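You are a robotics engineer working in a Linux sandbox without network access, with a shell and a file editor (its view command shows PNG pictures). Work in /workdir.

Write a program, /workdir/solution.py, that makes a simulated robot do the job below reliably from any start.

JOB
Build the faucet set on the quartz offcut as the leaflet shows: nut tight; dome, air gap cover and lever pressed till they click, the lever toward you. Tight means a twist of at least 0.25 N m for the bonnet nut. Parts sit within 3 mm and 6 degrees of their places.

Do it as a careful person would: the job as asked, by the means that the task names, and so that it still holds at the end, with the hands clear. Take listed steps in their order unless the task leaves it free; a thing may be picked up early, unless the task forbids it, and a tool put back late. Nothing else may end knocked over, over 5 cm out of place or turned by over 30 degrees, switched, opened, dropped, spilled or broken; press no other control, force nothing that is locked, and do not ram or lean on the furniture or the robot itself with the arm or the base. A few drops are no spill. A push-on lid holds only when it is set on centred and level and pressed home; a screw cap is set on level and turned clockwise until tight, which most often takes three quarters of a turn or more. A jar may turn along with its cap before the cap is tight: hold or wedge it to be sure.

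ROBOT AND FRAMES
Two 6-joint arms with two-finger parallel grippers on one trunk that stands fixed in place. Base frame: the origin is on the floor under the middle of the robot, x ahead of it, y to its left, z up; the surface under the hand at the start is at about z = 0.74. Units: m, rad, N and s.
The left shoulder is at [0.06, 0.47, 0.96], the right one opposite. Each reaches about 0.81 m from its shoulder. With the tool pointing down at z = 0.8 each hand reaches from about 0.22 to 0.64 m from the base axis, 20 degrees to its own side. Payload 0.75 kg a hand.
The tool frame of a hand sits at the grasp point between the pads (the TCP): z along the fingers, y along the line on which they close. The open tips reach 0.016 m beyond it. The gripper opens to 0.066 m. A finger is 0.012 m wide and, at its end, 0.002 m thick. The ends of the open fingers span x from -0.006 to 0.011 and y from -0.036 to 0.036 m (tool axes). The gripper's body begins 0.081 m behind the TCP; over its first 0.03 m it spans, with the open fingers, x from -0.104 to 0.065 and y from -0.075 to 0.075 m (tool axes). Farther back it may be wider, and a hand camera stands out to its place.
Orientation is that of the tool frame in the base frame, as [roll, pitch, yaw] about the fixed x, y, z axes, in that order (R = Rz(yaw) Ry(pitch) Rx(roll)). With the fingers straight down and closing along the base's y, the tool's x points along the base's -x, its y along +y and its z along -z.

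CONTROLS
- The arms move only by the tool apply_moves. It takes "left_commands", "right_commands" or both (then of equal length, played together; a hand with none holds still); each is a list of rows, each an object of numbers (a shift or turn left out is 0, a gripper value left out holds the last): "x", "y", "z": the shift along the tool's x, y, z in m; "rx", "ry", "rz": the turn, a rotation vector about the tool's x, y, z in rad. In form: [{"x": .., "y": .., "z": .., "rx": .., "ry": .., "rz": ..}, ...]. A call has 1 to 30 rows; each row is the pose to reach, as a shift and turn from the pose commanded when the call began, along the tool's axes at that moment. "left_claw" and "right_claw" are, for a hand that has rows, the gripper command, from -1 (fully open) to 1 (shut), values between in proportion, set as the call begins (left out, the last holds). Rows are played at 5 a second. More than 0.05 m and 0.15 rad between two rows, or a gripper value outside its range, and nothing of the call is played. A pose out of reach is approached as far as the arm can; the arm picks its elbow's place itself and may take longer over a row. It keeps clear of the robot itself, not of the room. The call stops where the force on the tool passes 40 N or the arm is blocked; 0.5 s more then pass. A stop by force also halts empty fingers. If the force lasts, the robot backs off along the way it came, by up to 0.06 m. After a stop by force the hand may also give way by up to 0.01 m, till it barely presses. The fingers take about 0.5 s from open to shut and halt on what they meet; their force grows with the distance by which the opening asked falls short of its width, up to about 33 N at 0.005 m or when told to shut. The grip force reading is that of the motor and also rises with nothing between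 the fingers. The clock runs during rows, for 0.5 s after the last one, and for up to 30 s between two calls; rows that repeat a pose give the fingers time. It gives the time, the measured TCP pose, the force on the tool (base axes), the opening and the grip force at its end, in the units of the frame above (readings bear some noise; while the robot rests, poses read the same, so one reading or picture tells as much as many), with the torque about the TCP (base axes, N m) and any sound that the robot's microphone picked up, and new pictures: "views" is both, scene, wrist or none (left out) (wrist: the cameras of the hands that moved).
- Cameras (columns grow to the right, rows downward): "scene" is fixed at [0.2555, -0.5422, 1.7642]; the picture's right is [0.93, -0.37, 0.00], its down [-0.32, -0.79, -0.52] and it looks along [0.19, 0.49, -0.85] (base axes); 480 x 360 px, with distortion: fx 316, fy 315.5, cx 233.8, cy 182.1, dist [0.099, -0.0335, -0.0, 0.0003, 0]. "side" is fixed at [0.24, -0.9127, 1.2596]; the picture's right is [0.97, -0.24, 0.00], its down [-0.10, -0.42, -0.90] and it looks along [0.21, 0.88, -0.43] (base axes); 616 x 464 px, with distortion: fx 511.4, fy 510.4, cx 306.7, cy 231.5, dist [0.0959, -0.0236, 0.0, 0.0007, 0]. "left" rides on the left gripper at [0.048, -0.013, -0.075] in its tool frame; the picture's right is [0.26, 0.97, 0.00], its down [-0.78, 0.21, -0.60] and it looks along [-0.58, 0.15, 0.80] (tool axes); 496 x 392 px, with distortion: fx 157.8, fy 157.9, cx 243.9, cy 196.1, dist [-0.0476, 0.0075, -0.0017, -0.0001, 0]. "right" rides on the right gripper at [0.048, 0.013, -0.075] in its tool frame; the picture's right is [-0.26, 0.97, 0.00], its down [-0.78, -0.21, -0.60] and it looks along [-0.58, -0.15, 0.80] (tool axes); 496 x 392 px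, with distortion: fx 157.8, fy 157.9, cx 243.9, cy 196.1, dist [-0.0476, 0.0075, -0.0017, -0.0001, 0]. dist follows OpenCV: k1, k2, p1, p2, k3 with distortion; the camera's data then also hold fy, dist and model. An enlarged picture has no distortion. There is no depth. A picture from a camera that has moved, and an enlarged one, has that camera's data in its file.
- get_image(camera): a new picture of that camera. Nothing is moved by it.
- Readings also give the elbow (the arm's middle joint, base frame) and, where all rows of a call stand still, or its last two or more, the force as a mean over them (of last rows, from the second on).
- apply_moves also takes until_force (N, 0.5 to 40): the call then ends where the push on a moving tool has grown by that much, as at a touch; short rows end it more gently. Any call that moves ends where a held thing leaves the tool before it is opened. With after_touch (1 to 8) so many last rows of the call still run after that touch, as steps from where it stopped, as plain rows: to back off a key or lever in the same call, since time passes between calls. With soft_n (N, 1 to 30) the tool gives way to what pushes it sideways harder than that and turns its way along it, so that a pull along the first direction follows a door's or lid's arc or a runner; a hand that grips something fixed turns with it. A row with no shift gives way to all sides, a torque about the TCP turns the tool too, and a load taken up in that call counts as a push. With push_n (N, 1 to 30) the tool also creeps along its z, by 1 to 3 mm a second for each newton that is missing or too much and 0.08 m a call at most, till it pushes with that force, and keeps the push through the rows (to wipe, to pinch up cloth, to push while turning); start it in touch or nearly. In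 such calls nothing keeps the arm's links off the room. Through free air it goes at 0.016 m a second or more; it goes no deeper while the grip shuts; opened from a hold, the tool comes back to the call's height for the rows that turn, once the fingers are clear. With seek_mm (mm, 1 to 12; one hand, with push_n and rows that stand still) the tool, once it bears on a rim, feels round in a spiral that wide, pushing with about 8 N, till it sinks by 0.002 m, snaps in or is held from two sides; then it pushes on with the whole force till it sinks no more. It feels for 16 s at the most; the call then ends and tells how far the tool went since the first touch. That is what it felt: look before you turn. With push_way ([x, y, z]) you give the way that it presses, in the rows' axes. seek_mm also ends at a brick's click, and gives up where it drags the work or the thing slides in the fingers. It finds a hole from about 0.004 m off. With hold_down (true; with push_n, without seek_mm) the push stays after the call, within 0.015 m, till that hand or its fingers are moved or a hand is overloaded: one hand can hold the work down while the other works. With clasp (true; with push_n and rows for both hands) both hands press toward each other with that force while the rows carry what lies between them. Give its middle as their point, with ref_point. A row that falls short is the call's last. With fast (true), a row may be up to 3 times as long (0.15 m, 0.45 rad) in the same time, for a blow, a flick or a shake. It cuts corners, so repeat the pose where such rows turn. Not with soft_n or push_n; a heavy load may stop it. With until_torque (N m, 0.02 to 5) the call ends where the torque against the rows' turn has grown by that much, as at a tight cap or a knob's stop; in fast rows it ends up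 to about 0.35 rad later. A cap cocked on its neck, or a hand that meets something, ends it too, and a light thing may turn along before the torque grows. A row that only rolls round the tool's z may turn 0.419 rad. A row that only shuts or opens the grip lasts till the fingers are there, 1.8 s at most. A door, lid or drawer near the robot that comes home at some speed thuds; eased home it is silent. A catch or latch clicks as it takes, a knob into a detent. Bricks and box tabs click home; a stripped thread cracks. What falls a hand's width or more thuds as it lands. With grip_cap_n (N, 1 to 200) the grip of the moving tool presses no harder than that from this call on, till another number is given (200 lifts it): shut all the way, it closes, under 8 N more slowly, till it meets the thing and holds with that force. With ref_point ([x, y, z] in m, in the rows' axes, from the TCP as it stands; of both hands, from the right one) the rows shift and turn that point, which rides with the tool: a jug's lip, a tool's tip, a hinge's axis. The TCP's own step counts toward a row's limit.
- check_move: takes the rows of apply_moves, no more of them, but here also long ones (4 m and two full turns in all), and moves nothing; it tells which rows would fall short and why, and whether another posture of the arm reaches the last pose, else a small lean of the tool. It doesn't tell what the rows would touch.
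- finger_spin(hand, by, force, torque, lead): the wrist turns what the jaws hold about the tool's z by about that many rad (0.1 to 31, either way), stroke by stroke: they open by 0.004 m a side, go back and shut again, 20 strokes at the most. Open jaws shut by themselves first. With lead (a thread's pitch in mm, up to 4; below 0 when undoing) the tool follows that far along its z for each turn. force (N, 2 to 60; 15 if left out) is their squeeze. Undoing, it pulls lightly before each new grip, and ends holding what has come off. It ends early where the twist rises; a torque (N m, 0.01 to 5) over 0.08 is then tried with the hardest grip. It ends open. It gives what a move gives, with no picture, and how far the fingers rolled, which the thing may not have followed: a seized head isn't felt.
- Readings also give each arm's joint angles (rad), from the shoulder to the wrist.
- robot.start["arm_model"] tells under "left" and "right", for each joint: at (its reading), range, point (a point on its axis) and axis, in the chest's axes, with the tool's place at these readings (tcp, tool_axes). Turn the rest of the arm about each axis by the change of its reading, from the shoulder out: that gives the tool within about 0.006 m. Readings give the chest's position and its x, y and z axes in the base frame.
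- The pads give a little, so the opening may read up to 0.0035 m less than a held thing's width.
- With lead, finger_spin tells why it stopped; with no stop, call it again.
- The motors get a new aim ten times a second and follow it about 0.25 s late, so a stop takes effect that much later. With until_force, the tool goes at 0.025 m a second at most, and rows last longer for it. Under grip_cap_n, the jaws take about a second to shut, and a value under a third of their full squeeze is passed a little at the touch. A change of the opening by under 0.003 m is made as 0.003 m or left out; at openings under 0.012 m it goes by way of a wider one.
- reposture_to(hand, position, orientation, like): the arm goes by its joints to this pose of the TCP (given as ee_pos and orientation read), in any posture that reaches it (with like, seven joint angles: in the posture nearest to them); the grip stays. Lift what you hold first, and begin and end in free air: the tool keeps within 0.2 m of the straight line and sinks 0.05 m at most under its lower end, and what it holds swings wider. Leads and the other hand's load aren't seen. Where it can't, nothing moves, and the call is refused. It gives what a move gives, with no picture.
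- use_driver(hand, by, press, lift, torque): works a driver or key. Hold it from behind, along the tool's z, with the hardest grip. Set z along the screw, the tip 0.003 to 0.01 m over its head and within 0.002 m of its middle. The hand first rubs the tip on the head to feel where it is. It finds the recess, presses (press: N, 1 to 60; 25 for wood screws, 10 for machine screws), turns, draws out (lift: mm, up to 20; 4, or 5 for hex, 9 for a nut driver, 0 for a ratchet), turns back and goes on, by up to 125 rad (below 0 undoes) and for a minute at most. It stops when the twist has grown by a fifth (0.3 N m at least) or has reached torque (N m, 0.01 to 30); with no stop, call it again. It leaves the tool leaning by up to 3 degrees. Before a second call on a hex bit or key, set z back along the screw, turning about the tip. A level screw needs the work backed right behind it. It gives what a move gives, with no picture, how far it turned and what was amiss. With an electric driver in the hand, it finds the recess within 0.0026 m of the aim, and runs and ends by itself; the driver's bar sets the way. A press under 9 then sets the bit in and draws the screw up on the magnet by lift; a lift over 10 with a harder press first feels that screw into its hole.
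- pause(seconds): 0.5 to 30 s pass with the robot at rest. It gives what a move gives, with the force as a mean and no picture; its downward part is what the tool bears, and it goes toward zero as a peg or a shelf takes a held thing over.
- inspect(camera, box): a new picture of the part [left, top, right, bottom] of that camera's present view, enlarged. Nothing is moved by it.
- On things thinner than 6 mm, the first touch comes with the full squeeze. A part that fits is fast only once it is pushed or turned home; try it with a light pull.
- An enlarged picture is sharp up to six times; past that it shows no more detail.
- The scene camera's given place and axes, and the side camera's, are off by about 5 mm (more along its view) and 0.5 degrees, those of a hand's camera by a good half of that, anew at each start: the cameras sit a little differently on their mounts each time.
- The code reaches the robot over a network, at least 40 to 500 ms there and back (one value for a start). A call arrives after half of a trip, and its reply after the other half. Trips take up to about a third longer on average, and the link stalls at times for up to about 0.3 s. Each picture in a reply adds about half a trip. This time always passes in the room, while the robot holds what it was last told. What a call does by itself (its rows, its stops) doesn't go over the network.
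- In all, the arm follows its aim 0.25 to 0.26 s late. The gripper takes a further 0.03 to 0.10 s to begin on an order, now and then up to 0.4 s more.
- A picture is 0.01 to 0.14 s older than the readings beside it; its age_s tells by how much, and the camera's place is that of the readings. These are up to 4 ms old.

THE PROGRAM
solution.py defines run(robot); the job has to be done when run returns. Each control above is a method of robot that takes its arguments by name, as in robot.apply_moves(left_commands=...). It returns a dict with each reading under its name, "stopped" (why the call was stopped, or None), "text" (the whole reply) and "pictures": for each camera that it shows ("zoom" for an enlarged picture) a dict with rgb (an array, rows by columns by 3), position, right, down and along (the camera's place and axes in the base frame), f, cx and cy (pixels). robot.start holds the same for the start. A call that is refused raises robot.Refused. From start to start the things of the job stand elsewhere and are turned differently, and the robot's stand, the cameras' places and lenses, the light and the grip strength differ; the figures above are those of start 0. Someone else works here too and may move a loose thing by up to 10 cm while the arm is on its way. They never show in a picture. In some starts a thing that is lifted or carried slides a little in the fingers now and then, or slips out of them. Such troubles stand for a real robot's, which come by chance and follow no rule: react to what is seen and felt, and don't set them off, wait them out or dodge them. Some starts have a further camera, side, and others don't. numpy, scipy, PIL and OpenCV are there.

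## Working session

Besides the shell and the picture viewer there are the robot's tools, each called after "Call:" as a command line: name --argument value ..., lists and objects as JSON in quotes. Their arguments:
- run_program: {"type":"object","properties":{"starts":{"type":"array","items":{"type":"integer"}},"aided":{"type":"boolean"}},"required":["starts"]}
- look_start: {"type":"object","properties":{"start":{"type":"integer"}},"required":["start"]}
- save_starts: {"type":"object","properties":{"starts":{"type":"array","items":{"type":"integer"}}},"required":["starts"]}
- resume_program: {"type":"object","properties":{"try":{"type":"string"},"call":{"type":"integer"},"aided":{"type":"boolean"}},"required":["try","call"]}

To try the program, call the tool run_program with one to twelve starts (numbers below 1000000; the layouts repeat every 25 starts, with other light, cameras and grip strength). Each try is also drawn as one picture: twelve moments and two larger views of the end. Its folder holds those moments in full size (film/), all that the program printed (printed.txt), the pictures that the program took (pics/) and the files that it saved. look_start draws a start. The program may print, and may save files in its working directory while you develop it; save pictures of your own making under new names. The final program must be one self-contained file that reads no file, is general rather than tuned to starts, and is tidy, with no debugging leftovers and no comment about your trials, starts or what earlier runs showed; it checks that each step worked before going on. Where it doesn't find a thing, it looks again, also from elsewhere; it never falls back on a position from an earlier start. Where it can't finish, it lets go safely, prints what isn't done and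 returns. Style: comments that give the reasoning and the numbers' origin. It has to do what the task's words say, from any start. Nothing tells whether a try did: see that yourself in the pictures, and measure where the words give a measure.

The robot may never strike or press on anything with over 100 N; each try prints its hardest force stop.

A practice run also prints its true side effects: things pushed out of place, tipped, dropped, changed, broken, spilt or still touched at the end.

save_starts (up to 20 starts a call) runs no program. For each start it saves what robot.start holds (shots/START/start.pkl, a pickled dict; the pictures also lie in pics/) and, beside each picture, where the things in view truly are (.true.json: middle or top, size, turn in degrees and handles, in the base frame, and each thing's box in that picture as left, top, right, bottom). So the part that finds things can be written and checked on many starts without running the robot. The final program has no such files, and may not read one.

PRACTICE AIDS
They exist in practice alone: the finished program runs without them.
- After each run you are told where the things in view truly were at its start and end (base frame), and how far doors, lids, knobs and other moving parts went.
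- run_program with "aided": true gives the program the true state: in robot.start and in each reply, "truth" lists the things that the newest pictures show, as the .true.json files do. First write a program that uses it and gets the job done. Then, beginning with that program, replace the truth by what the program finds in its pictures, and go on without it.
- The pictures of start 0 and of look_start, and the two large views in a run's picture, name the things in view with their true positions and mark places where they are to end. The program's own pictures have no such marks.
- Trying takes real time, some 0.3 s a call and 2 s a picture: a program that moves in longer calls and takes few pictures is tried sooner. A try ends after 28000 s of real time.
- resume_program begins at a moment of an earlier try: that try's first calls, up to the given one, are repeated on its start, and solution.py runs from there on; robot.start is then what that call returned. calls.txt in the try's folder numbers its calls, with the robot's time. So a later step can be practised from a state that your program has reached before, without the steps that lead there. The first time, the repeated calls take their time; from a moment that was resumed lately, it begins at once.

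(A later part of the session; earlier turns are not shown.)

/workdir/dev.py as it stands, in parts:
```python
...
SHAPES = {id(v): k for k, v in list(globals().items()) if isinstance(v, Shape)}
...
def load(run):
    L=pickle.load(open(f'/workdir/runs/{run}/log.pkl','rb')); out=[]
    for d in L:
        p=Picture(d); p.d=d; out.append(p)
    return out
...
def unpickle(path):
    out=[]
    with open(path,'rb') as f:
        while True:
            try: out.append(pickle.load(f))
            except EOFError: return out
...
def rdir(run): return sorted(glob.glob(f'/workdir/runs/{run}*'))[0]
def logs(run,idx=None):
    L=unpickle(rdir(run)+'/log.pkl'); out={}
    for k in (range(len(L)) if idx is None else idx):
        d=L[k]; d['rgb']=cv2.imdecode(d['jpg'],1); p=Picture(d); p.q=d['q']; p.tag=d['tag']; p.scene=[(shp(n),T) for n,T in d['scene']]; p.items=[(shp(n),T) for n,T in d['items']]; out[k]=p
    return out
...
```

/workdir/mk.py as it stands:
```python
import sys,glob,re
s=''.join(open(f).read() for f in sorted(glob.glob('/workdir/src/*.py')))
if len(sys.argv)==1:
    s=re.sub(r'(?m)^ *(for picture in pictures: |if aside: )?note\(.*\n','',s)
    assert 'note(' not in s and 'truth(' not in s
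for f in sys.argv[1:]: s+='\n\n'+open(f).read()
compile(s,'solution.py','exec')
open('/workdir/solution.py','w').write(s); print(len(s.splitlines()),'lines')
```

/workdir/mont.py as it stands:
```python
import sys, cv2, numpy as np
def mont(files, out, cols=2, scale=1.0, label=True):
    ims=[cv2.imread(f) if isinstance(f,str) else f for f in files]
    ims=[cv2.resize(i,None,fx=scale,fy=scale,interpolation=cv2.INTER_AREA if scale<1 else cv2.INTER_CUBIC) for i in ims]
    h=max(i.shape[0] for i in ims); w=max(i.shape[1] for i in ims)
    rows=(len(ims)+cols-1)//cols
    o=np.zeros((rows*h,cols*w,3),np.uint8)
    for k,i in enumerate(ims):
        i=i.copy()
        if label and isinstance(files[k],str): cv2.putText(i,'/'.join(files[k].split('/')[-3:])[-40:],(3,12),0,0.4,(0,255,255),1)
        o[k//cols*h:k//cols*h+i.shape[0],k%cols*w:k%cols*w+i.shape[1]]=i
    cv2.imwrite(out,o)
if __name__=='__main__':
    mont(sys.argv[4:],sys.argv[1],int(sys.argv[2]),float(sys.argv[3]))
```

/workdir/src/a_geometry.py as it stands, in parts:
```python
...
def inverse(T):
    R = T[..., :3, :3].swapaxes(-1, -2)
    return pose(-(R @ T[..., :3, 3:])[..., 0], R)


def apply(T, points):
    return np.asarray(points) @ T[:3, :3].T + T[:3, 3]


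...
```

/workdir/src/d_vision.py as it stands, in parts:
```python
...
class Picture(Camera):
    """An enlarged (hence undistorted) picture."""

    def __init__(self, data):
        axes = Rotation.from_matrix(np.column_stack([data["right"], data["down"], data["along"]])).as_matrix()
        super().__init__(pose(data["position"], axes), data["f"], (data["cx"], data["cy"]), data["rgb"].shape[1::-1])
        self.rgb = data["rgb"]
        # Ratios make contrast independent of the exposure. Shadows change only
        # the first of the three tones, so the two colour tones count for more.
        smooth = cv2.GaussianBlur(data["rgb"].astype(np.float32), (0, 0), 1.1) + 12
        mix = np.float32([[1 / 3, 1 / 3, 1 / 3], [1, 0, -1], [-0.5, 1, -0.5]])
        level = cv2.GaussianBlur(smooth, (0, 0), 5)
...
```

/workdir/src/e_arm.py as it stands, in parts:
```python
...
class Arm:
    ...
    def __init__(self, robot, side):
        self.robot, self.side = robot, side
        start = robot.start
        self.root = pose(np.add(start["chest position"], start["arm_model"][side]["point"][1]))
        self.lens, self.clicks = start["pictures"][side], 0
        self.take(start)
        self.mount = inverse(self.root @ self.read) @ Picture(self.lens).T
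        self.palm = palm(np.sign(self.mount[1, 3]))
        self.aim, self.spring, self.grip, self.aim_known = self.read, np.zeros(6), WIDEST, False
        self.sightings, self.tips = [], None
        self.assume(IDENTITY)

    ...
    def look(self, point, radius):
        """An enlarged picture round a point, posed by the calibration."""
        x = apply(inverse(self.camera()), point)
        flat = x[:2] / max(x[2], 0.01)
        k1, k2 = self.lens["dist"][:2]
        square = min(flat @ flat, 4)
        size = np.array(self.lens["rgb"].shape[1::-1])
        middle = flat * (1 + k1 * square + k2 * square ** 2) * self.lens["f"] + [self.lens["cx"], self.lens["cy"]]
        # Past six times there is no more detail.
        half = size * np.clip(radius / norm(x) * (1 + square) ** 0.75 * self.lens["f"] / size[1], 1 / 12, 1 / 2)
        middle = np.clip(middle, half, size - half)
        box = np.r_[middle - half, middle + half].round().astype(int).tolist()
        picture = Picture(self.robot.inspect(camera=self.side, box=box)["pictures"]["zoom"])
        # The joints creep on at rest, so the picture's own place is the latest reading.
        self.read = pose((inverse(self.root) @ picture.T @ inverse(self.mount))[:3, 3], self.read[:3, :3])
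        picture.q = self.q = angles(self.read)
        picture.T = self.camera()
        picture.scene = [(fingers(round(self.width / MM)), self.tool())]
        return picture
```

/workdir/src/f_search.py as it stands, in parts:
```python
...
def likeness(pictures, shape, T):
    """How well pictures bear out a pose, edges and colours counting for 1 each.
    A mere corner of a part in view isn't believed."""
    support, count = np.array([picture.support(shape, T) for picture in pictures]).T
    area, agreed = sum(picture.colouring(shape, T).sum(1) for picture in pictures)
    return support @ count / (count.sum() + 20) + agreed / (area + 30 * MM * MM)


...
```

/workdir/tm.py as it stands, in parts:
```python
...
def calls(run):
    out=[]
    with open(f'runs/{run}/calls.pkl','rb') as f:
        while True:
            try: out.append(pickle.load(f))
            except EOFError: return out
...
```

```bash
cd /workdir; cat x/dbg.py x/full.py x/drops.py; cat sh.py
```

```text
import pickle, time, os, resource
np.set_printoptions(precision=1, suppress=True, linewidth=200)
LOG = []
CALLS = [0]
SHAPES = {id(v): k for k, v in list(globals().items()) if isinstance(v, Shape)}
def fmt(v):
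    if isinstance(v, (float, np.floating)): return f"{v:.2f}"
    if isinstance(v, tuple): return "(" + " ".join(fmt(x) for x in v) + ")"
    if isinstance(v, list): return "[" + " ".join(fmt(x) for x in v) + "]"
    return str(v)
def note(tag, picture=None, items=(), **values):
    if picture is not None:
        tag = f"#{len(LOG)} " + tag
        def name(sh): return SHAPES.get(id(sh)) or ("fingers", round(sh.solids[0].corners[:, 1].min() * 2000 - 0.4))
        d = dict(tag=tag, jpg=cv2.imencode(".png", picture.rgb)[1], f=picture.f, cx=picture.centre[0], cy=picture.centre[1], position=picture.eye.copy(),
                        right=picture.T[:3, 0].copy(), down=picture.T[:3, 1].copy(), along=picture.T[:3, 2].copy(), q=getattr(picture, "q", None),
                        scene=[(name(sh), T) for sh, T in picture.scene], items=[(name(sh), T) for sh, T in items])
        with open("log.pkl", "ab") as f: pickle.dump(d, f)
        LOG.append(None)
    print(f"[{CALLS[0]}] {tag}", *(f"{k}={fmt(v)}" for k, v in values.items()), file=OUT, flush=True)
OUT = open("notes.txt", "a")
class Spy:
    def __init__(s, robot): s.robot, s.start, s.Refused, s.last = robot, robot.start, robot.Refused, robot.start
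    def __getattr__(s, name):
        def call(**kw):
            t = time.time(); r = getattr(s.robot, name)(**kw); CALLS[0] += 1
            if "clock" in r: s.last = r
            keep = {k: v for k, v in r.items() if k not in ("pictures",)}
            with open("calls.pkl", "ab") as f: pickle.dump((CALLS[0], name, kw, keep, time.time() - t), f)
            if r.get("stopped") or r.get("heard"): note("   ->", stopped=r.get("stopped"), heard=r.get("heard"))
            return r
        return call
def checkpoint(w, name):
    st = dict(arms=[{k: v for k, v in a.__dict__.items() if k not in ("robot", "palm", "reply", "lens")} for a in w.arms],
              parts=[{k: v for k, v in p.__dict__.items() if k in ("T", "mounted", "sure", "fast")} for p in w.parts],
              leaflet=[T for _, T in w.leaflet], calls=CALLS[0])
    if not os.path.exists("start.pkl"): pickle.dump(w.robot.start, open("start.pkl", "wb"))
    pickle.dump(st, open(f"cp_{name}.pkl", "wb"))
    note("CHECKPOINT " + name, clock=w.robot.last["clock"], cpu=time.process_time(), MB=resource.getrusage(0).ru_maxrss // 1000)
def restore(cls, robot, run, name):
    st = pickle.load(open(f"/workdir/runs/{run}/cp_{name}.pkl", "rb")); spy = Spy(robot); now = robot.start
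    spy.start = pickle.load(open(f"/workdir/runs/{run}/start.pkl", "rb")); w = cls(spy)
    for a, d in zip(w.arms, st["arms"]):
        a.__dict__.update(d)
        if a.side + "_ee_pos" in now: a.take(now)
    for p, d in zip(w.parts, st["parts"]): p.__dict__.update(d)
    w.leaflet = [(LEAFLET, T) for T in st["leaflet"]]; CALLS[0] = st["calls"]
    return w
def replay_aims(w, run, upto):
    with open(f"/workdir/runs/{run}/calls.pkl", "rb") as f:
        for _ in range(upto):
            n, name, kw, r, t = pickle.load(f)
            for a in w.arms:
                if name == "reposture_to" and kw["hand"] == a.side:
                    a.aim = inverse(a.root) @ pose(kw["position"], Rotation.from_euler("xyz", kw["orientation"]).as_matrix())
                if name == "apply_moves" and a.side + "_commands" in kw:
                    row = list(kw[a.side + "_commands"][-1].values()); a.aim = a.aim @ pose(row[:3], rot(row[3:])); a.take(r)
                    if r["stopped"]: a.aim = a.read
    CALLS[0] = upto
def truth(w, name):
    return [(np.array(t["centre"]) * 1000, t["yaw"], t["tilt"]) for t in w.robot.last.get("truth", []) if name in t["name"]]
_run, _mount, _prepare = run, Hands.mount, Hands.prepare
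def mount(self, part, only_aside=False):
    _mount(self, part, only_aside); checkpoint(self, f"done{self.parts.index(part)}" + "r" * all(p.mounted for p in self.parts) + "a" * only_aside)
def prepare(self):
    _prepare(self); checkpoint(self, "ready")
Hands.mount, Hands.prepare = mount, prepare
def run(robot):
    _run(Spy(robot))
import traceback
class Skip(Exception): pass
def run(robot):
    w = Hands(Spy(robot))
    rng = np.random.default_rng(int(abs(robot.start["left_ee_pos"][0]) * 1e5) + int(robot.start["pictures"]["left"]["rgb"].sum()) % 1000)
    S = dict(pending=False, rows=0, broken=False, lost=0, busy=False)
    def tr(part):
        key = part.name.replace("upper ", "").replace("lower ", "")
        return [(c.round(), y, t) for c, y, t in truth(w, key)]
    def base(p): a = w.arms[1]; return apply(a.root @ inverse(a.base), p) * 1000
    _play, _locate, _insert, _pick, _travel = Arm.play, Hands.locate, Hands.insert, Hands.pick, Hands.travel
    def play(arm, aims, opening=None, may_stop=False, **options):
        if S["pending"] and w.held and arm is w.holder and opening is None and not may_stop:
            if S["phase"] == "lift" and S["in"] == "pick" or S["phase"] != "lift" and S["in"] == "travel":
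                lo, hi = dict(lift=(0.6, 0.95), early=(0.05, 0.35), any=(0.3, 0.9))[S["phase"]]
                n = max(1, int(len(aims) * rng.uniform(lo, hi))); S["pending"] = False
                _play(arm, aims[:n], **options)
                T = arm.tool() @ w.hold
                _play(arm, np.array((list(aims[n:n + 2]) + [aims[min(n + 1, len(aims) - 1)]] * 3)[:3]), WIDEST, True)
                _play(arm, np.array([arm.aim] * 4), 0, True)
                note("DROPPED " + w.held.name, phase=S["phase"], at=apply(T, w.held.shape.middle) * 1000, tilt=np.arccos(T[2, 2]) / DEG, w=arm.width * 1000)
                raise Trouble("test drop")
        return _play(arm, aims, opening, may_stop, **options)
    def inside(name, f):
        def g(*a, **k):
            old, S["in"] = S.get("in"), name
            try: return f(*a, **k)
            finally: S["in"] = old
        return g
    def locate(self, part):
        try: _locate(self, part)
        except Trouble:
            S["lost"] += 1
            if S["lost"] >= 2: raise Skip("lost")
            raise
        if not S["pending"]: note("LOCATED " + part.name, slab=part.middle * 1000, at=base(part.middle), tilt=np.arccos(part.T[2, 2]) / DEG, sure=part.sure, true=tr(part))
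    def insert(self, site):
        if S["broken"] and self.parts.index(self.held) < 8:
            self.travel(self.holder, self.holder.joints(raised(site, self.held.clear + 0.012 - site[2, 3]) @ inverse(self.hold)))
            self.sight_held(); self.lay_aside(); raise Skip("fetched")
        _insert(self, site)
    Arm.play, Hands.locate, Hands.insert, Hands.pick, Hands.travel = play, locate, insert, inside("pick", _pick), inside("travel", _travel)
    S["in"] = None
    w.prepare()
    for k, part in enumerate(w.parts):
        try:
            S.update(pending=False, lost=0)
            for later in w.parts[k + 1:] if part.shape is SPOUT else ():
                if later.T is not None and later.overhung(later.T):
                    w.mount(later, only_aside=True)
            S.update(pending=True, phase=rng.choice(["lift", "early", "any"], p=[0.2, 0.35, 0.45]), lost=0)
            w.mount(part)
            note("RESULT ok " + part.name)
        except Exception as e:
            S["pending"] = False
            good = str(e) == "fetched"
            note("RESULT " + ("ok(fetched) " if good else "FAILED ") + part.name, what=str(e) if isinstance(e, (Skip, Trouble)) else traceback.format_exc()[-500:], true=tr(part))
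            if not good: print("FAILED", part.name, e)
            S["broken"] |= k < 8
            try:
                w.recover()
                if w.held: w.lay_aside()
            except Exception as e:
                note("cleanup failed", what=e); w.holder.set_grip(WIDEST, may_stop=True); w.held = None
            checkpoint(w, f"fail{k}")
    w.withdraw()
from dev import *
# usage: sh.py RUN scale nitems idx...
run,scale,n=sys.argv[1],float(sys.argv[2]),int(sys.argv[3]); L=logs(run,[int(a) for a in sys.argv[4:]])
pack([draw(p,p.items[:n],scale,p.tag) for p in L.values()],'v/a.png',2020)
```

```bash
cd /workdir; python mk.py; cat > t52.py <<'E'
from dev import *
import sys
# wood reference per picture vs. over the run
for run in sys.argv[1:]:
    L=unpickle(rdir(run)+'/log.pkl'); rows=[]
    mix = np.float32([[1 / 3, 1 / 3, 1 / 3], [1, 0, -1], [-0.5, 1, -0.5]])
    for k,d in enumerate(L[:140]):
        rgb=cv2.imdecode(d['jpg'],1); smooth = cv2.GaussianBlur(rgb.astype(np.float32), (0, 0), 1.1) + 12
        tones=np.log(smooth)@mix.T; wood = tones[(tones[..., 0] > 4) & (tones[..., 1] > 0.14) & (tones[..., 1] < 0.6)]
        rows.append((k,d['tag'],len(wood)/tones[...,0].size,*np.median(wood,0)))
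    print(run)
    for r in rows:
        if any(s in r[1] for s in ('calibrate','mounted','find slab')): print('  %d %s share=%.2f light=%.2f warm=%.2f green=%.3f'%r)
E
timeout 200 python t52.py 031_start182
```

```text
2296 lines
031_start182
  2 #2 find slab share=0.60 light=4.93 warm=0.38 green=0.067
  3 #3 calibrate share=0.52 light=4.81 warm=0.34 green=0.061
  4 #4 calibrate share=0.61 light=4.94 warm=0.39 green=0.059
  5 #5 calibrate share=0.57 light=4.89 warm=0.36 green=0.057
  6 #6 calibrate share=0.56 light=4.88 warm=0.41 green=0.062
  7 #7 calibrate share=0.62 light=4.93 warm=0.37 green=0.061
  8 #8 calibrate share=0.64 light=4.97 warm=0.40 green=0.062
  9 #9 calibrate share=0.38 light=4.94 warm=0.33 green=0.066
  10 #10 calibrate share=0.54 light=5.03 warm=0.35 green=0.075
  11 #11 calibrate share=0.55 light=5.04 warm=0.35 green=0.073
  12 #12 calibrate share=0.39 light=5.04 warm=0.34 green=0.074
  13 #13 calibrate share=0.37 light=5.00 warm=0.32 green=0.066
  14 #14 calibrate share=0.38 light=5.05 warm=0.35 green=0.071
  15 #15 calibrate share=0.45 light=5.03 warm=0.34 green=0.077
  53 #53 mounted base ring share=0.48 light=4.88 warm=0.21 green=0.036
  54 #54 mounted base ring share=0.59 light=4.84 warm=0.31 green=0.052
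  71 #71 mounted lower bearing ring share=0.47 light=4.87 warm=0.21 green=0.037
  72 #72 mounted lower bearing ring share=0.57 light=4.92 warm=0.28 green=0.051
  117 #117 mounted lower bearing ring share=0.48 light=4.90 warm=0.21 green=0.037
  118 #118 mounted lower bearing ring share=0.57 light=4.86 warm=0.27 green=0.050
```

```bash
cd /workdir; cat > t53.py <<'E'
from dev import *
import sys
mix = np.float32([[1 / 3, 1 / 3, 1 / 3], [1, 0, -1], [-0.5, 1, -0.5]])
def tones(rgb): return np.log(cv2.GaussianBlur(rgb.astype(np.float32), (0, 0), 1.1) + 12)@mix.T
def ref(t,lo=0.14,hi=0.6):
    w=t[(t[...,0]>4)&(t[...,1]>lo)&(t[...,1]<hi)]; return np.median(w,0) if len(w)>2000 else np.full(3,np.nan)
bins=np.arange(-0.1,0.72,0.04)
for run in sorted(glob.glob('runs/031_*')):
    st=pickle.load(open(run+'/start.pkl','rb'))
    print(run,'start',[ref(tones(st['pictures'][s]['rgb'])).round(2) for s in ('left','right')])
    f=open(run+'/log.pkl','rb'); R=[]
    for k in range(130):
        d=pickle.load(f); t=tones(cv2.imdecode(d['jpg'],1)); r=ref(t); R.append((r[1],k,d['tag'],np.histogram(t[...,1][t[...,0]>4],bins)[0]))
    print('   calib',np.array([r[0] for r in R[2:17]]).round(2))
    R=[r for r in R if np.isfinite(r[0])]; R.sort(key=lambda r:r[0]); print('   pct',np.percentile([r[0] for r in R],[0,5,25,50,75,95,100]).round(2))
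    for r in R[:1]+R[-1:]: print('   ',round(r[0],2),r[2],(r[3]//1000))
print(bins)
E
timeout 400 python t53.py
```

```text
runs/031_start100 start [array([5.07, 0.35, 0.05], dtype=float32), array([4.97, 0.26, 0.07], dtype=float32)]
   calib [0.25 0.24 0.24 0.23 0.24 0.24 0.25 0.31 0.32 0.32 0.32 0.33 0.33 0.33 0.35]
   pct [0.23 0.24 0.3  0.33 0.34 0.35 0.36]
    0.23 #5 calibrate [31 23  9  7  4  2  4 20 31 11  2  0  1  0  0  0  0  0  0  0]
    0.36 #43 identify [ 0  1  4  7  1  0  0  0  0  2 57 46 37 15  2  0  0  0  0  0]
runs/031_start101 start [array([5.01, 0.35, 0.08], dtype=float32), array([4.93, 0.32, 0.08], dtype=float32)]
   calib [0.3  0.29 0.29 0.29 0.3  0.29 0.3  0.3  0.33 0.32 0.32 0.3  0.32 0.32 0.35]
   pct [0.29 0.3  0.31 0.33 0.35 0.37 0.38]
    0.29 #35 sight base ring [ 1  4  9  9  8  5  3  5 16 52 18  4  4  4  3  1  0  0  0  0]
    0.38 #72 identify [ 0  0  3  1  0  0  0  0  0  1 37 46 54 33  4  2  1  1  0  0]
runs/031_start104 start [array([5.07, 0.27, 0.07], dtype=float32), array([4.71, 0.22, 0.04], dtype=float32)]
   calib [0.24 0.23 0.24 0.24 0.24 0.24 0.24 0.23 0.23 0.22 0.24 0.24 0.24 0.25 0.26]
   pct [0.19 0.23 0.24 0.25 0.26 0.27 0.28]
    0.19 #1 tips [ 0  0  0  0  2  2 37 38 15 13  9  3  0  0  0  0  0  0  0  0]
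    0.28 #40 identify [ 6  4  2  2  2  1  1 13 41 40 34 15  3  0  0  0  0  0  0  0]
runs/031_start109 start [array([4.81, 0.28, 0.08], dtype=float32), array([4.86, 0.25, 0.07], dtype=float32)]
   calib [0.22 0.22 0.24 0.2  0.23 0.22 0.22 0.25 0.26 0.26 0.26 0.27 0.26 0.26 0.28]
   pct [0.2  0.22 0.24 0.26 0.27 0.28 0.31]
    0.2 #5 calibrate [22 11  9  8  4  4 18 42 18  6  1  0  0  1  0  0  0  0  0  0]
    0.31 #125 held upper bearing ring [13 17  6  3  1  1  2  3 11 18 35 16  0  0  0  0  0  0  0  0]
runs/031_start112 start [array([4.76, 0.31, 0.07], dtype=float32), array([4.92, 0.29, 0.06], dtype=float32)]
   calib [0.27 0.27 0.27 0.25 0.27 0.27 0.26 0.28 0.29 0.28 0.29 0.28 0.29 0.29 0.3 ]
   pct [0.25 0.27 0.29 0.3  0.31 0.32 0.34]
    0.25 #5 calibrate [13 49 11  5  5  2  2  4 31 19  3  1  0  0  0  0  0  0  0  0]
    0.34 #61 sight lower bearing ring [ 0  0  7  9  2  1  0  0  0 11 53 55 12  6  5  1  0  0  0  0]
runs/031_start116 start [array([5.05, 0.42, 0.1 ], dtype=float32), array([5.09, 0.36, 0.07], dtype=float32)]
   calib [0.34 0.33 0.34 0.35 0.34 0.34 0.34 0.36 0.39 0.39 0.37 0.39 0.39 0.4  0.43]
   pct [0.27 0.33 0.35 0.36 0.42 0.44 0.45]
    0.27 #120 identify [ 0  0 38 68 20 15 10  5  2  1  3 11  1  0  0  0  0  0  0  0]
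    0.45 #68 identify [ 0  0  0  0  3  0  0  0  0  1  1 15 43 36 65 20  0  0  0  0]
runs/031_start119 start [array([4.91, 0.23, 0.04], dtype=float32), array([4.96, 0.36, 0.07], dtype=float32)]
   calib [0.34 0.32 0.34 0.33 0.34 0.33 0.34 0.19 0.19 0.19 0.19 0.2  0.2  0.21 0.22]
   pct [0.18 0.19 0.21 0.22 0.24 0.36 0.37]
    0.18 #67 seat lower bearing ring [16  4  1  1  1  4 31 17  2  0  0  0  0  0  0  0  0  0  1  0]
    0.37 #27 identify [ 5  5  3  5  2  1  0  0  0  2 29 59 39 15  2  0  0  0  0  0]
runs/031_start182 start [array([5.14, 0.35, 0.09], dtype=float32), array([4.92, 0.43, 0.07], dtype=float32)]
   calib [0.38 0.34 0.39 0.36 0.41 0.37 0.4  0.33 0.35 0.35 0.34 0.32 0.35 0.34 0.36]
   pct [0.21 0.22 0.34 0.37 0.42 0.45 0.46]
    0.21 #115 seat lower bearing ring [ 0  0  0  1 31 36 31 21  8  3  1  1  9 12  2  0  0  0  0  0]
    0.46 #63 sight lower bearing ring [ 0  0  0  2  4  9  2  3  5  2  1 11 22 17 27 26 10  4  4  3]
runs/031_start186 start [array([5.07, 0.38, 0.04], dtype=float32), array([4.98, 0.27, 0.05], dtype=float32)]
   calib [0.26 0.25 0.26 0.26 0.26 0.26 0.26 0.33 0.37 0.37 0.37 0.33 0.37 0.38 0.4 ]
   pct [0.22 0.25 0.26 0.27 0.37 0.41 0.42]
    0.22 #113 held spout [ 6 28 11 13 22  6  5  8  4  3  2  0  0  0  0  0  0  0  0  0]
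    0.42 #78 identify [ 0  0  0  1  4  5  1  2  2  2  3 15 48 35 18  9  2  0  0  0]
runs/031_start221 start [array([5.01, 0.28, 0.07], dtype=float32), array([5.01, 0.31, 0.07], dtype=float32)]
   calib [0.29 0.28 0.29 0.29 0.29 0.29 0.29 0.26 0.26 0.26 0.27 0.27 0.27 0.27 0.28]
   pct [0.25 0.26 0.28 0.29 0.3  0.31 0.34]
    0.25 #50 identify [ 3  4  1  1  0  1  0 31 68 42  9 13 11  1  0  0  0  0  0  0]
    0.34 #57 sight lower bearing ring [ 0 10  1  0  0  0  1  1  2 45 43 60 17  2  1  1  0  0  0  0]
runs/031_start222 start [array([4.94, 0.31, 0.07], dtype=float32), array([5.02, 0.28, 0.05], dtype=float32)]
   calib [0.26 0.25 0.27 0.24 0.27 0.23 0.25 0.3  0.28 0.3  0.3  0.31 0.3  0.3  0.31]
   pct [0.23 0.26 0.28 0.3  0.31 0.33 0.33]
    0.23 #7 calibrate [28 25  8  5  6  5  9 25 36 13  3  0  0  0  1  0  0  0  0  0]
    0.33 #125 identify [ 1  3  5  3  1  1  0  1  8 27 58 36 15  2  0  0  0  0  0  0]
[-0.1  -0.06 -0.02  0.02  0.06  0.1   0.14  0.18  0.22  0.26  0.3   0.34  0.38  0.42  0.46  0.5   0.54  0.58  0.62  0.66  0.7 ]
```

```bash
cd /workdir; python - <<'E'
import re
def sub(f,a,b):
    s=open(f).read(); assert s.count(a)==1,(f,a,s.count(a)); open(f,'w').write(s.replace(a,b))
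sub('src/d_vision.py','''    """An enlarged (hence undistorted) picture."""

    def __init__(self, data):''','''    """An enlarged (hence undistorted) picture. `wood` is about how light, warm and green its camera shows the table."""

    def __init__(self, data, wood=(5, 0.26, 0.06)):''')
sub('src/d_vision.py','''        wood = tones[(tones[..., 0] > 4) & (tones[..., 1] > 0.14) & (tones[..., 1] < 0.6)]
        light, warm, green = np.moveaxis(tones - np.float32(np.median(wood, 0) if len(wood) > 2000 else [0, 0.3, 0.06]), -1, 0)
''','''        woody = tones[(tones[..., 0] > 4) & (tones[..., 1] > wood[1] - 0.12) & (tones[..., 1] < wood[1] + 0.34)]
        self.wood = np.median(woody, 0) if len(woody) > 2000 else np.float32(wood)
        light, warm, green = np.moveaxis(tones - self.wood, -1, 0)
''')
sub('src/e_arm.py','''        self.mount = inverse(self.root @ self.read) @ Picture(self.lens).T
''','''        wide = Picture(self.lens)       # it shows mostly table
        self.mount, self.wood = inverse(self.root @ self.read) @ wide.T, wide.wood
''')
sub('src/e_arm.py','''box=box)["pictures"]["zoom"])''','''box=box)["pictures"]["zoom"], self.wood)''')
sub('dev.py','''p=Picture(d); p.q=d['q']''','''p=Picture(d,woodof(run,d)); p.q=d['q']''')
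open('dev.py','a').write('''
_W={}
def woodof(run,d):
    if run not in _W:
        st=pickle.load(open(rdir(run)+'/start.pkl','rb')); _W[run]={s:Picture(st['pictures'][s]).wood for s in ('left','right')}
    y=apply(inverse(d['scene'][0][1]),d['position'])[1] if d['scene'] else 1
    return _W[run]['left' if y<0 else 'right']
''')
E
cat > t54.py <<'E'
from dev import *
for run in sorted(glob.glob('runs/031_*')):
    run=run[5:]
    idx=[int(l.split('#')[1].split()[0]) for l in open(f'runs/{run}/notes.txt') if ' mounted ' in l and 'mounted nut' not in l]
    old={int(l.split('#')[1].split()[0]):l.split('like=')[1].split()[0] for l in open(f'runs/{run}/notes.txt') if ' mounted ' in l}
    L=logs(run,idx); out=[]
    for a,b in zip(idx[::2],idx[1::2]):
        sh,T=L[a].items[0]; out.append(f"{SHAPES[id(sh)][:6]}:{old[a]}>{likeness([L[a],L[b]],sh,T):.2f}")
    print(run,' '.join(out))
E
timeout 500 python t54.py
```

```text
031_start100 BASE_R:0.70>0.71 BEARIN:1.39>1.39 SPOUT:1.11>1.11 SPOUT:1.00>1.00 SPOUT:0.96>0.96 SPOUT:0.97>0.97 BEARIN:0.86>0.86 SPOUT:1.04>1.04 SPOUT:0.93>0.93 SPOUT:0.95>0.95 SPOUT:0.96>0.96 SPOUT:0.93>0.94 SPOUT:0.97>0.97 SPOUT:0.93>0.94 SPOUT:0.95>0.95 SPOUT:0.93>0.93 SPOUT:0.95>0.96 SPOUT:0.95>0.95 SPOUT:0.94>0.95 SPOUT:1.02>1.02 SPOUT:1.00>1.00 SPOUT:0.99>0.99 SPOUT:1.01>1.01 SPOUT:1.02>1.02 COVER:1.02>1.02 COVER:1.02>1.02 SPOUT:0.95>0.95 COVER:1.01>1.01 COVER:1.02>1.02 COVER:1.02>1.02 SPOUT:0.97>0.97 COVER:1.08>1.08 COVER:1.02>1.02 COVER:0.73>0.73 SPOUT:0.96>0.96 COVER:1.08>1.08 SPOUT:0.95>0.95 COVER:1.02>1.02 COVER:0.94>0.94 SPOUT:0.95>0.96 COVER:1.04>1.04 COVER:1.02>1.02 COVER:1.03>1.03 SPOUT:0.98>0.98 COVER:1.07>1.07 COVER:1.02>1.02 SPOUT:1.00>1.00 PUMP:1.12>1.12 PUMP:1.06>1.06
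031_start101 BASE_R:0.74>0.74 BEARIN:1.43>1.43 SPOUT:0.99>0.99 SPOUT:0.99>0.99 BEARIN:1.37>1.37 SPOUT:1.11>1.11 CARTRI:1.36>1.36 SPOUT:1.09>1.09 SPOUT:1.09>1.09 SPOUT:1.06>1.06 DOME:1.46>1.46 SPOUT:1.08>1.08 SPOUT:1.09>1.09 LEVER:1.19>1.19 LEVER:1.17>1.17 SPOUT:1.08>1.08 SPOUT:1.09>1.09 SPOUT:1.10>1.10 SPOUT:1.08>1.08 SPOUT:1.09>1.09 SPOUT:1.06>1.06 SPOUT:1.10>1.10 SPOUT:1.08>1.08 SPOUT:1.08>1.08 SPOUT:1.09>1.09 SPOUT:1.09>1.09 SPOUT:1.07>1.07 SPOUT:1.07>1.08 SPOUT:1.07>1.07 PUMP:1.13>1.13 PUMP:1.13>1.13
031_start104 BASE_R:0.93>0.93 BASE_R:0.94>0.94 BEARIN:1.41>1.41 SPOUT:1.02>1.02 SPOUT:1.03>1.04 SPOUT:1.02>1.02 BEARIN:1.45>1.45 SPOUT:0.89>0.89 CARTRI:1.33>1.33 SPOUT:1.13>1.13 SPOUT:1.13>1.13 SPOUT:1.12>1.12 SPOUT:1.16>1.16 DOME:1.53>1.53 DOME:1.48>1.48 SPOUT:1.11>1.11 SPOUT:1.12>1.12 SPOUT:1.12>1.12 SPOUT:1.14>1.14 SPOUT:1.12>1.12 SPOUT:1.12>1.12 SPOUT:1.12>1.12 SPOUT:1.11>1.11 SPOUT:1.12>1.12 SPOUT:1.12>1.12 SPOUT:1.13>1.13 SPOUT:1.13>1.13 SPOUT:1.11>1.11 SPOUT:1.11>1.11 COVER:1.37>1.37 SPOUT:1.13>1.13 PUMP:1.07>1.07 PUMP:1.06>1.06 PUMP:1.03>1.03
031_start109 COVER:0.25>0.25 COVER:0.26>0.26 PUMP:1.17>1.17 PUMP:1.08>1.08
031_start112 BASE_R:0.88>0.89 BEARIN:1.45>1.45 SPOUT:1.12>1.12 SPOUT:0.95>0.95 SPOUT:0.98>0.98 SPOUT:0.97>0.97 BEARIN:1.39>1.39 SPOUT:1.12>1.12 CARTRI:1.31>1.31 SPOUT:1.10>1.10 SPOUT:1.07>1.08 SPOUT:0.84>0.84 SPOUT:1.09>1.09 DOME:1.48>1.48 DOME:1.41>1.41 SPOUT:1.09>1.09 SPOUT:1.07>1.08 LEVER:1.23>1.23 LEVER:1.24>1.24 LEVER:1.24>1.24 LEVER:1.25>1.25 LEVER:1.24>1.24 SPOUT:1.12>1.12 COVER:0.87>0.87 SPOUT:1.09>1.09 COVER:0.76>0.76 SPOUT:1.11>1.11 SPOUT:1.10>1.10 SPOUT:1.11>1.11 SPOUT:1.11>1.11 SPOUT:1.12>1.12 SPOUT:1.11>1.12 SPOUT:1.11>1.11 SPOUT:1.11>1.11 SPOUT:1.11>1.11 SPOUT:1.12>1.12 SPOUT:1.11>1.11 SPOUT:1.11>1.11 SPOUT:1.11>1.11
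031_start116 BASE_R:0.78>0.80 BEARIN:1.45>1.45 SPOUT:0.92>0.92 SPOUT:1.10>1.10 SPOUT:1.11>1.11 BEARIN:1.42>1.43 SPOUT:1.21>1.21 CARTRI:1.33>1.33 SPOUT:1.21>1.21 SPOUT:1.19>1.19 SPOUT:1.20>1.20 SPOUT:1.20>1.20 DOME:1.45>1.46 DOME:1.46>1.46 SPOUT:1.20>1.21 LEVER:1.14>1.15 LEVER:1.14>1.15 SPOUT:1.21>1.21 SPOUT:1.19>1.20
031_start119 BASE_R:0.75>0.75 BEARIN:1.44>1.43 SPOUT:1.12>1.12 SPOUT:0.95>0.96 SPOUT:0.98>0.98 SPOUT:0.97>0.97 BEARIN:1.43>1.43 SPOUT:1.12>1.13 CARTRI:1.33>1.33 SPOUT:1.13>1.13 CARTRI:1.36>1.36 SPOUT:1.14>1.14 CARTRI:1.35>1.35 SPOUT:1.13>1.13 SPOUT:1.15>1.15 SPOUT:1.14>1.14 SPOUT:1.13>1.13 SPOUT:1.14>1.14 SPOUT:1.14>1.14 SPOUT:1.15>1.15 SPOUT:1.12>1.12 SPOUT:1.15>1.15 SPOUT:0.86>0.86 SPOUT:1.12>1.12 SPOUT:1.15>1.15 SPOUT:1.13>1.13 SPOUT:1.12>1.13 SPOUT:1.12>1.13 SPOUT:0.87>0.87 COVER:1.37>1.37 COVER:1.37>1.37 SPOUT:0.88>0.88 PUMP:1.07>1.07
031_start182 BASE_R:0.54>0.82 BEARIN:0.70>1.38 BEARIN:0.67>1.37 BEARIN:0.68>1.38 LEVER:0.62>0.64 LEVER:0.54>0.56 LEVER:0.55>0.57 LEVER:0.57>0.59 PUMP:1.12>1.13 PUMP:1.06>1.06
031_start186 BASE_R:0.90>0.90 BEARIN:1.50>1.50 SPOUT:1.09>1.09 SPOUT:1.12>1.12 SPOUT:1.12>1.12 BEARIN:1.44>1.44 SPOUT:1.26>1.26 CARTRI:1.40>1.40 SPOUT:1.27>1.27 SPOUT:1.27>1.27 SPOUT:1.26>1.26 SPOUT:1.27>1.27 SPOUT:1.26>1.26 SPOUT:1.25>1.25 SPOUT:1.25>1.25 SPOUT:1.25>1.25 SPOUT:1.24>1.24 SPOUT:1.24>1.24 SPOUT:1.23>1.23 SPOUT:1.23>1.23 SPOUT:1.24>1.24 SPOUT:0.63>0.63 SPOUT:1.26>1.26 SPOUT:1.24>1.24 SPOUT:1.25>1.25 SPOUT:1.26>1.26 SPOUT:1.23>1.23 SPOUT:1.25>1.25 COVER:1.51>1.51 COVER:1.29>1.29 SPOUT:1.25>1.25 PUMP:0.81>0.81 SPOUT:1.26>1.26 PUMP:0.83>0.83
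031_start221 BASE_R:0.81>0.81 BEARIN:1.45>1.45 SPOUT:1.04>1.04 SPOUT:1.12>1.12 SPOUT:1.09>1.09 BEARIN:1.42>1.42 SPOUT:1.23>1.23 CARTRI:1.37>1.37 SPOUT:1.22>1.22 SPOUT:1.22>1.22 SPOUT:1.24>1.24 SPOUT:1.24>1.24 SPOUT:1.26>1.26 SPOUT:1.23>1.23 SPOUT:1.24>1.24 SPOUT:1.22>1.22 SPOUT:1.21>1.21 SPOUT:1.19>1.19 SPOUT:1.20>1.20 SPOUT:1.22>1.22 SPOUT:1.19>1.19 SPOUT:1.20>1.20 SPOUT:1.19>1.20 SPOUT:1.21>1.21 SPOUT:1.21>1.21 SPOUT:1.20>1.20 SPOUT:1.21>1.21 SPOUT:1.22>1.22 SPOUT:1.20>1.20 SPOUT:1.21>1.21 SPOUT:1.20>1.20 PUMP:1.14>1.14 PUMP:1.11>1.11
031_start222 BASE_R:0.72>0.72 BEARIN:0.56>0.57 BEARIN:0.58>0.58 PUMP:1.17>1.17 PUMP:1.10>1.10
```

```bash
cd /workdir; cat runs/031_*/notes.txt | grep 'mounted nut' | sed 's/.*like=//' | awk '{print $1}' | sort -n | awk '{a[NR]=$1} END{print NR, a[1],a[2],a[5],a[int(NR*0.05)],a[int(NR/2)],a[NR]}'; cat runs/02[79]_*/notes.txt | grep -E 'mounted (nut|lower|upper|cartr)' | sed 's/.*mounted //' | awk '{for(i=1;i<=NF;i++) if($i~/^like=/) print $1, substr($i,6)}' | sort -k1,1 -k2,2n | awk '{n[$1]++; if(n[$1]<=6) s[$1]=s[$1]" "$2} END{for(k in s) print k,n[k],s[k]}'; awk -F'[][]' '$2>=1020 && $2<=1075' runs/031_start116/notes.txt | cut -c1-220; cat > t55.py <<'E'
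from dev import *
C=unpickle('runs/031_start116/calls.pkl')
for n,name,kw,r,t in C[1040:1068]:
    s='right'
    print(n,name,len(kw.get(s+'_commands',[])),np.array(r.get(s+'_ee_pos',0)),np.array(r.get(s+'_joint angles',0)), r.get('stopped'), [l for l in r['text'].split('\n') if 'short' in l or 'reach' in l][:2])
E
timeout 100 python t55.py
```

```text
73 1.14 1.14 1.16 1.15 1.23 1.50
nut 425  1.10 1.11 1.12 1.12 1.12 1.12
lower 44  1.31 1.31 1.38 1.38 1.41 1.41
cartridge 42  1.28 1.28 1.30 1.30 1.31 1.31
upper 50  0.76 0.76 0.77 0.77 0.78 0.78
[1031]    found shape=COVER like=1.38 ev=1.81 next=[1.33] T=[-363.6 -581.7  -44.4   90.8  -55.9]
[1031] #344 identify missing=[]
[1031] #345 identify missing=[]
[1031] #346 identify missing=[]
[1031] #347 identify missing=[]
[1031] #348 identify missing=[]
[1031] #349 identify missing=[]
[1031] #350 identify missing=[]
[1031] #351 identify missing=[]
[1031] #352 identify missing=[]
[1031] #353 identify missing=[]
[1031] #354 identify missing=[]
[1031] #355 identify missing=[]
[1031] #356 identify missing=[]
[1031] #357 identify missing=[]
[1031] #358 identify missing=[]
[1031] #359 identify missing=[]
[1031] #360 identify missing=[]
[1031] #361 identify missing=[]
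[1031] #362 identify missing=[]
[1031] #363 identify missing=[]
[1035] #364 identify missing=[air gap cover]
[1035] #365 identify missing=[air gap cover]
[1035] LOCATED air gap cover slab=[-363.6 -581.7  -44.4] at=[ 150.4 -692.7  761. ] tilt=90.76 sure=False true=[([691. -88. 778.] -41.00 180)]
[1035] TROUBLE what=no grip brings the air gap cover to its seat
[1040] #366 seat spout ev=11.01 slab=[-0.6  0.4 -0.  -0.8 -0.4  1.2]
[1042] #367 seat spout ev=9.35 slab=[ 0.3 -0.6  0.2 -2.2  0.5 -3.9]
[1042] #368 mounted spout ev=10.24 like=1.19 T=[ 1.7 -0.4 12.6 -0.4 -1.2  0.1]
[1042] #369 mounted spout ev=10.24 like=1.19 T=[ 1.7 -0.4 12.6 -0.4 -1.2  0.1]
[1047] #370 identify missing=[air gap cover]
[1047] #371 identify missing=[air gap cover]
[1051]    found shape=COVER like=1.22 ev=4.15 next=[1.22 0.83] T=[-367.7 -471.6  -34.5  112.6  171.4]
[1051] #372 identify missing=[]
[1051] #373 identify missing=[]
[1055]    found shape=COVER like=1.00 ev=5.30 next=[1.00 1.02 0.87] T=[-364.2 -476.6  -15.1   85.8  126.6]
[1055] #374 identify missing=[]
[1055] #375 identify missing=[]
[1057]    found shape=COVER like=1.29 ev=3.86 next=[1.29 1.03 1.00 1.08] T=[-328.2 -455.5  -44.9   98.5  110.9]
[1057] #376 identify missing=[]
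[1059] #377 identify missing=[air gap cover]
[1060] TROUBLE what=the right arm falls short
[1063] TROUBLE what=the right arm falls short
[1066] TROUBLE what=the right arm falls short
[1069] TROUBLE what=the right arm falls short
[1072] TROUBLE what=the right arm falls short
[1075] TROUBLE what=the right arm falls short
1041 apply_moves 11 [ 0.471 -0.17   1.021] [ 0.429  0.431  0.     1.194  0.541  1.429 -1.408] None []
1042 inspect 0 0 0 None []
1043 apply_moves 22 [ 0.213 -0.732  0.951] [-1.082 -0.052  0.     2.012  0.065  1.276 -0.15 ] None []
1044 apply_moves 3 [ 0.161 -0.733  0.944] [-1.222 -0.101  0.     2.091  0.026  1.258 -0.042] None []
1045 inspect 0 0 0 None []
1046 apply_moves 16 [ 0.226 -0.642  0.925] [-0.469 -0.012  0.     2.183 -0.41   1.417  2.456] None []
1047 inspect 0 0 0 None []
1048 apply_moves 16 [ 0.162 -0.732  1.026] [-1.218 -0.175  0.     1.885  0.024  1.543 -0.042] None []
1049 inspect 0 0 0 None []
1050 apply_moves 13 [ 0.223 -0.57   0.987] [-0.082 -0.346  0.     2.283 -0.449  1.567  2.241] None []
1051 inspect 0 0 0 None []
1052 apply_moves 15 [ 0.17  -0.618  0.954] [-0.96  -0.452  0.     2.374  0.026  1.325 -0.061] None []
1053 inspect 0 0 0 None []
1054 apply_moves 15 [ 0.177 -0.458  0.983] [ 0.593 -0.471  0.     2.398 -0.284  1.723  2.58 ] None []
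1055 inspect 0 0 0 None []
1056 apply_moves 27 [ 0.144 -0.606  0.959] [-1.335 -0.571  0.     2.457  0.26   1.37  -2.07 ] None []
1057 inspect 0 0 0 None []
1058 apply_moves 23 [ 0.153 -0.529  1.012] [-0.192 -0.855  0.     2.405 -0.202  1.642  1.749] None []
1059 inspect 0 0 0 None []
1060 apply_moves 12 [ 0.136 -0.469  0.989] [ 0.785 -0.775  0.     2.51  -0.274  1.792  1.735] None ["right hand out of reach, approached as far as the arm can: row 9 (row 9: the arm would meet the robot's body; short by 0.004 m and 0.087 rad)"]
1061 apply_moves 4 [ 0.135 -0.482  0.986] [ 0.461 -0.785  0.     2.505 -0.229  1.756  1.716] None []
1062 apply_moves 11 [ 0.145 -0.496  1.027] [ 0.068 -0.778  0.     2.339 -0.166  1.826  1.618] None []
1063 apply_moves 19 [ 0.495 -0.283  1.064] [ 0.358  0.005  0.     1.676  0.15   0.86  -0.077] None []
1064 apply_moves 5 [ 0.534 -0.422  1.074] [ 0.017  0.003  0.     1.66   0.258  0.866 -0.098] None []
1065 apply_moves 19 [ 0.522 -0.581  1.132] [-0.37  -0.012  0.     1.513  0.384  1.014 -0.117] None []
1066 apply_moves 10 [ 0.495 -0.283  1.063] [ 0.358  0.009  0.     1.67   0.15   0.866 -0.079] None []
1067 apply_moves 5 [ 0.535 -0.423  1.073] [ 0.016  0.01   0.     1.653  0.26   0.873 -0.105] None []
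1068 apply_moves 18 [ 0.523 -0.582  1.131] [-0.372 -0.007  0.     1.508  0.384  1.021 -0.126] None []
```

```bash
cd /workdir; cat > t56.py <<'E'
from dev import *
import os
for run in sorted(glob.glob('runs/02[579]_*')+glob.glob('runs/031_*')):
    if not os.path.exists(run+'/calls.pkl'): continue
    C=unpickle(run+'/calls.pkl')
    o=[(n,len(kw.get('left_commands',kw.get('right_commands',[]))),[l for l in r['text'].split('\n') if 'of reach' in l][0][:210]) for n,name,kw,r,t in C if 'of reach' in r.get('text','')]
    if o: print(run,len(C),len(o),o[:3])
E
timeout 300 python t56.py; grep -c . /dev/null; grep -h TROUBLE runs/02[79]_*/notes.txt | sed 's/.*what=//' | sort | uniq -c | sort -rn
```

```text
runs/031_start116 1144 1 [(1060, 12, "right hand out of reach, approached as far as the arm can: row 9 (row 9: the arm would meet the robot's body; short by 0.004 m and 0.087 rad)")]
0
      6 the air gap cover jams
      4 the upper bearing ring isn't to be seen
      3 the spout isn't properly between the fingers
      2 the soap pump jams
      2 the hand doesn't get to the soap pump
      2 the dome isn't where it was
      2 the air gap cover isn't where it was
      2 the air gap cover has shifted in the fingers
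      1 the upper bearing ring isn't properly between the fingers
      1 the soap pump isn't properly between the fingers
      1 the soap pump has shifted in the fingers
      1 the nut isn't where it was
      1 the lower bearing ring isn't where it was
      1 the lower bearing ring has shifted in the fingers
      1 the lever isn't where it was
      1 the lever has shifted in the fingers
      1 stopped in row 9 (left hand): the held thing left the tool; the commanded pose is now the measured one
      1 stopped in row 8 (right hand): the held thing left the tool; the commanded pose is now the measured one
      1 stopped in row 6 (right hand): the held thing left the tool; the commanded pose is now the measured one
      1 stopped in row 22 (left hand): the held thing left the tool; the commanded pose is now the measured one
      1 no grip brings the lower bearing ring to its seat
```

```bash
cd /workdir; awk '/DROPPED lower/{f=1} f{print} /RESULT.*lower/{exit}' runs/031_start222/notes.txt | cut -c1-200 | awk '!/identify/ || NR%1==0' | head -70
```

```text
[144] DROPPED lower bearing ring phase=any at=[  3.6  37.6 143.5] tilt=2.60 w=0.00
[144] TROUBLE what=test drop
[179]    found shape=BEARING_RING like=1.56 ev=18.67 next=[1.20] T=[-74.1 301.4 -45.    0.9  -0. ]
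[179]    found shape=NUT like=1.33 ev=29.59 next=[] T=[-157.7 -107.8  -45.2   23.7 -153.9]
[179]    found shape=SPOUT like=1.20 ev=42.56 next=[] T=[ 99.9 346.9 -35.8  20.7 160.6]
[179]    found shape=CARTRIDGE like=1.27 ev=24.96 next=[0.86 0.84 0.84] T=[-212.6 -175.8  -48.5   90.3   95. ]
[179]    found shape=LEVER like=1.12 ev=32.92 next=[1.09] T=[  82.  -214.1  -31.6    2.8   -0.3]
[179]    found shape=COVER like=1.20 ev=13.81 next=[] T=[  85.  -410.7  -29.4    0.7    5.9]
[179]    found shape=PUMP like=1.08 ev=12.24 next=[] T=[ 204.5 -374.   -53.9   93.5   55.5]
[179]    found shape=DOME like=1.08 ev=11.10 next=[] T=[ -83.3 -355.8  -47.1    2.1  -44. ]
[179] #54 identify missing=[lower bearing ring]
[179] #55 identify missing=[lower bearing ring]
[179] #56 identify missing=[lower bearing ring]
[179] #57 identify missing=[lower bearing ring]
[179] #58 identify missing=[lower bearing ring]
[179] #59 identify missing=[lower bearing ring]
[179] #60 identify missing=[lower bearing ring]
[179] #61 identify missing=[lower bearing ring]
[179] #62 identify missing=[lower bearing ring]
[179] #63 identify missing=[lower bearing ring]
[179] #64 identify missing=[lower bearing ring]
[179] #65 identify missing=[lower bearing ring]
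[179] #66 identify missing=[lower bearing ring]
[179] #67 identify missing=[lower bearing ring]
[179] #68 identify missing=[lower bearing ring]
[179] #69 identify missing=[lower bearing ring]
[220] #70 identify missing=[lower bearing ring]
[220] #71 identify missing=[lower bearing ring]
[220] #72 identify missing=[lower bearing ring]
[220] #73 identify missing=[lower bearing ring]
[220] #74 identify missing=[lower bearing ring]
[220] #75 identify missing=[lower bearing ring]
[220] #76 identify missing=[lower bearing ring]
[220] #77 identify missing=[lower bearing ring]
[220] #78 identify missing=[lower bearing ring]
[220] #79 identify missing=[lower bearing ring]
[220] #80 identify missing=[lower bearing ring]
[220] #81 identify missing=[lower bearing ring]
[220] #82 identify missing=[lower bearing ring]
[220] #83 identify missing=[lower bearing ring]
[220] #84 identify missing=[lower bearing ring]
[220] #85 identify missing=[lower bearing ring]
[220] #86 identify missing=[lower bearing ring]
[220] #87 identify missing=[lower bearing ring]
[220] #88 identify missing=[lower bearing ring]
[220] #89 identify missing=[lower bearing ring]
[227] #90 identify missing=[lower bearing ring]
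[227] #91 identify missing=[lower bearing ring]
[227] #92 identify missing=[lower bearing ring]
[233] #93 identify missing=[lower bearing ring]
[233] #94 identify missing=[lower bearing ring]
[233] #95 identify missing=[lower bearing ring]
[235] #96 seat lower bearing ring ev=21.04 slab=[-0.5  0.5 -0.1 -0.3  0.4 -1. ]
[237] #97 seat lower bearing ring ev=19.96 slab=[-0.  -0.1  0.5 -1.1  0.4  1.1]
[237] #98 mounted lower bearing ring ev=4.43 like=0.56 T=[0.1 0.8 9.  2.6 3.4 0.2]
[237] #99 mounted lower bearing ring ev=4.43 like=0.56 T=[0.1 0.8 9.  2.6 3.4 0.2]
[237] TROUBLE what=the lower bearing ring isn't to be seen
[272]    found shape=BEARING_RING like=1.55 ev=18.66 next=[] T=[-73.8 300.8 -45.2   1.   -0. ]
[272]    found shape=NUT like=1.37 ev=29.92 next=[] T=[-156.7 -108.   -45.3   23.5 -114.3]
[272]    found shape=SPOUT like=1.20 ev=42.37 next=[] T=[100.4 346.4 -36.   20.7 160.6]
[272]    found shape=CARTRIDGE like=1.28 ev=24.48 next=[0.86 0.85] T=[-211.8 -176.1  -48.6   90.2   95.1]
[272]    found shape=LEVER like=1.12 ev=30.16 next=[1.08] T=[  81.8 -214.7  -30.9    3.    -0.1]
[272]    found shape=COVER like=1.20 ev=12.93 next=[] T=[  85.9 -411.1  -28.8    0.8    6.4]
[272]    found shape=DOME like=1.12 ev=10.81 next=[] T=[ -81.5 -356.2  -47.8    0.5  -46.6]
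[272]    found shape=PUMP like=1.07 ev=12.37 next=[] T=[ 204.3 -374.3  -52.6   94.    55.6]
[272] #100 identify missing=[lower bearing ring]
[272] #101 identify missing=[lower bearing ring]
[272] #102 identify missing=[lower bearing ring]
[272] #103 identify missing=[lower bearing ring]
[272] #104 identify missing=[lower bearing ring]
```

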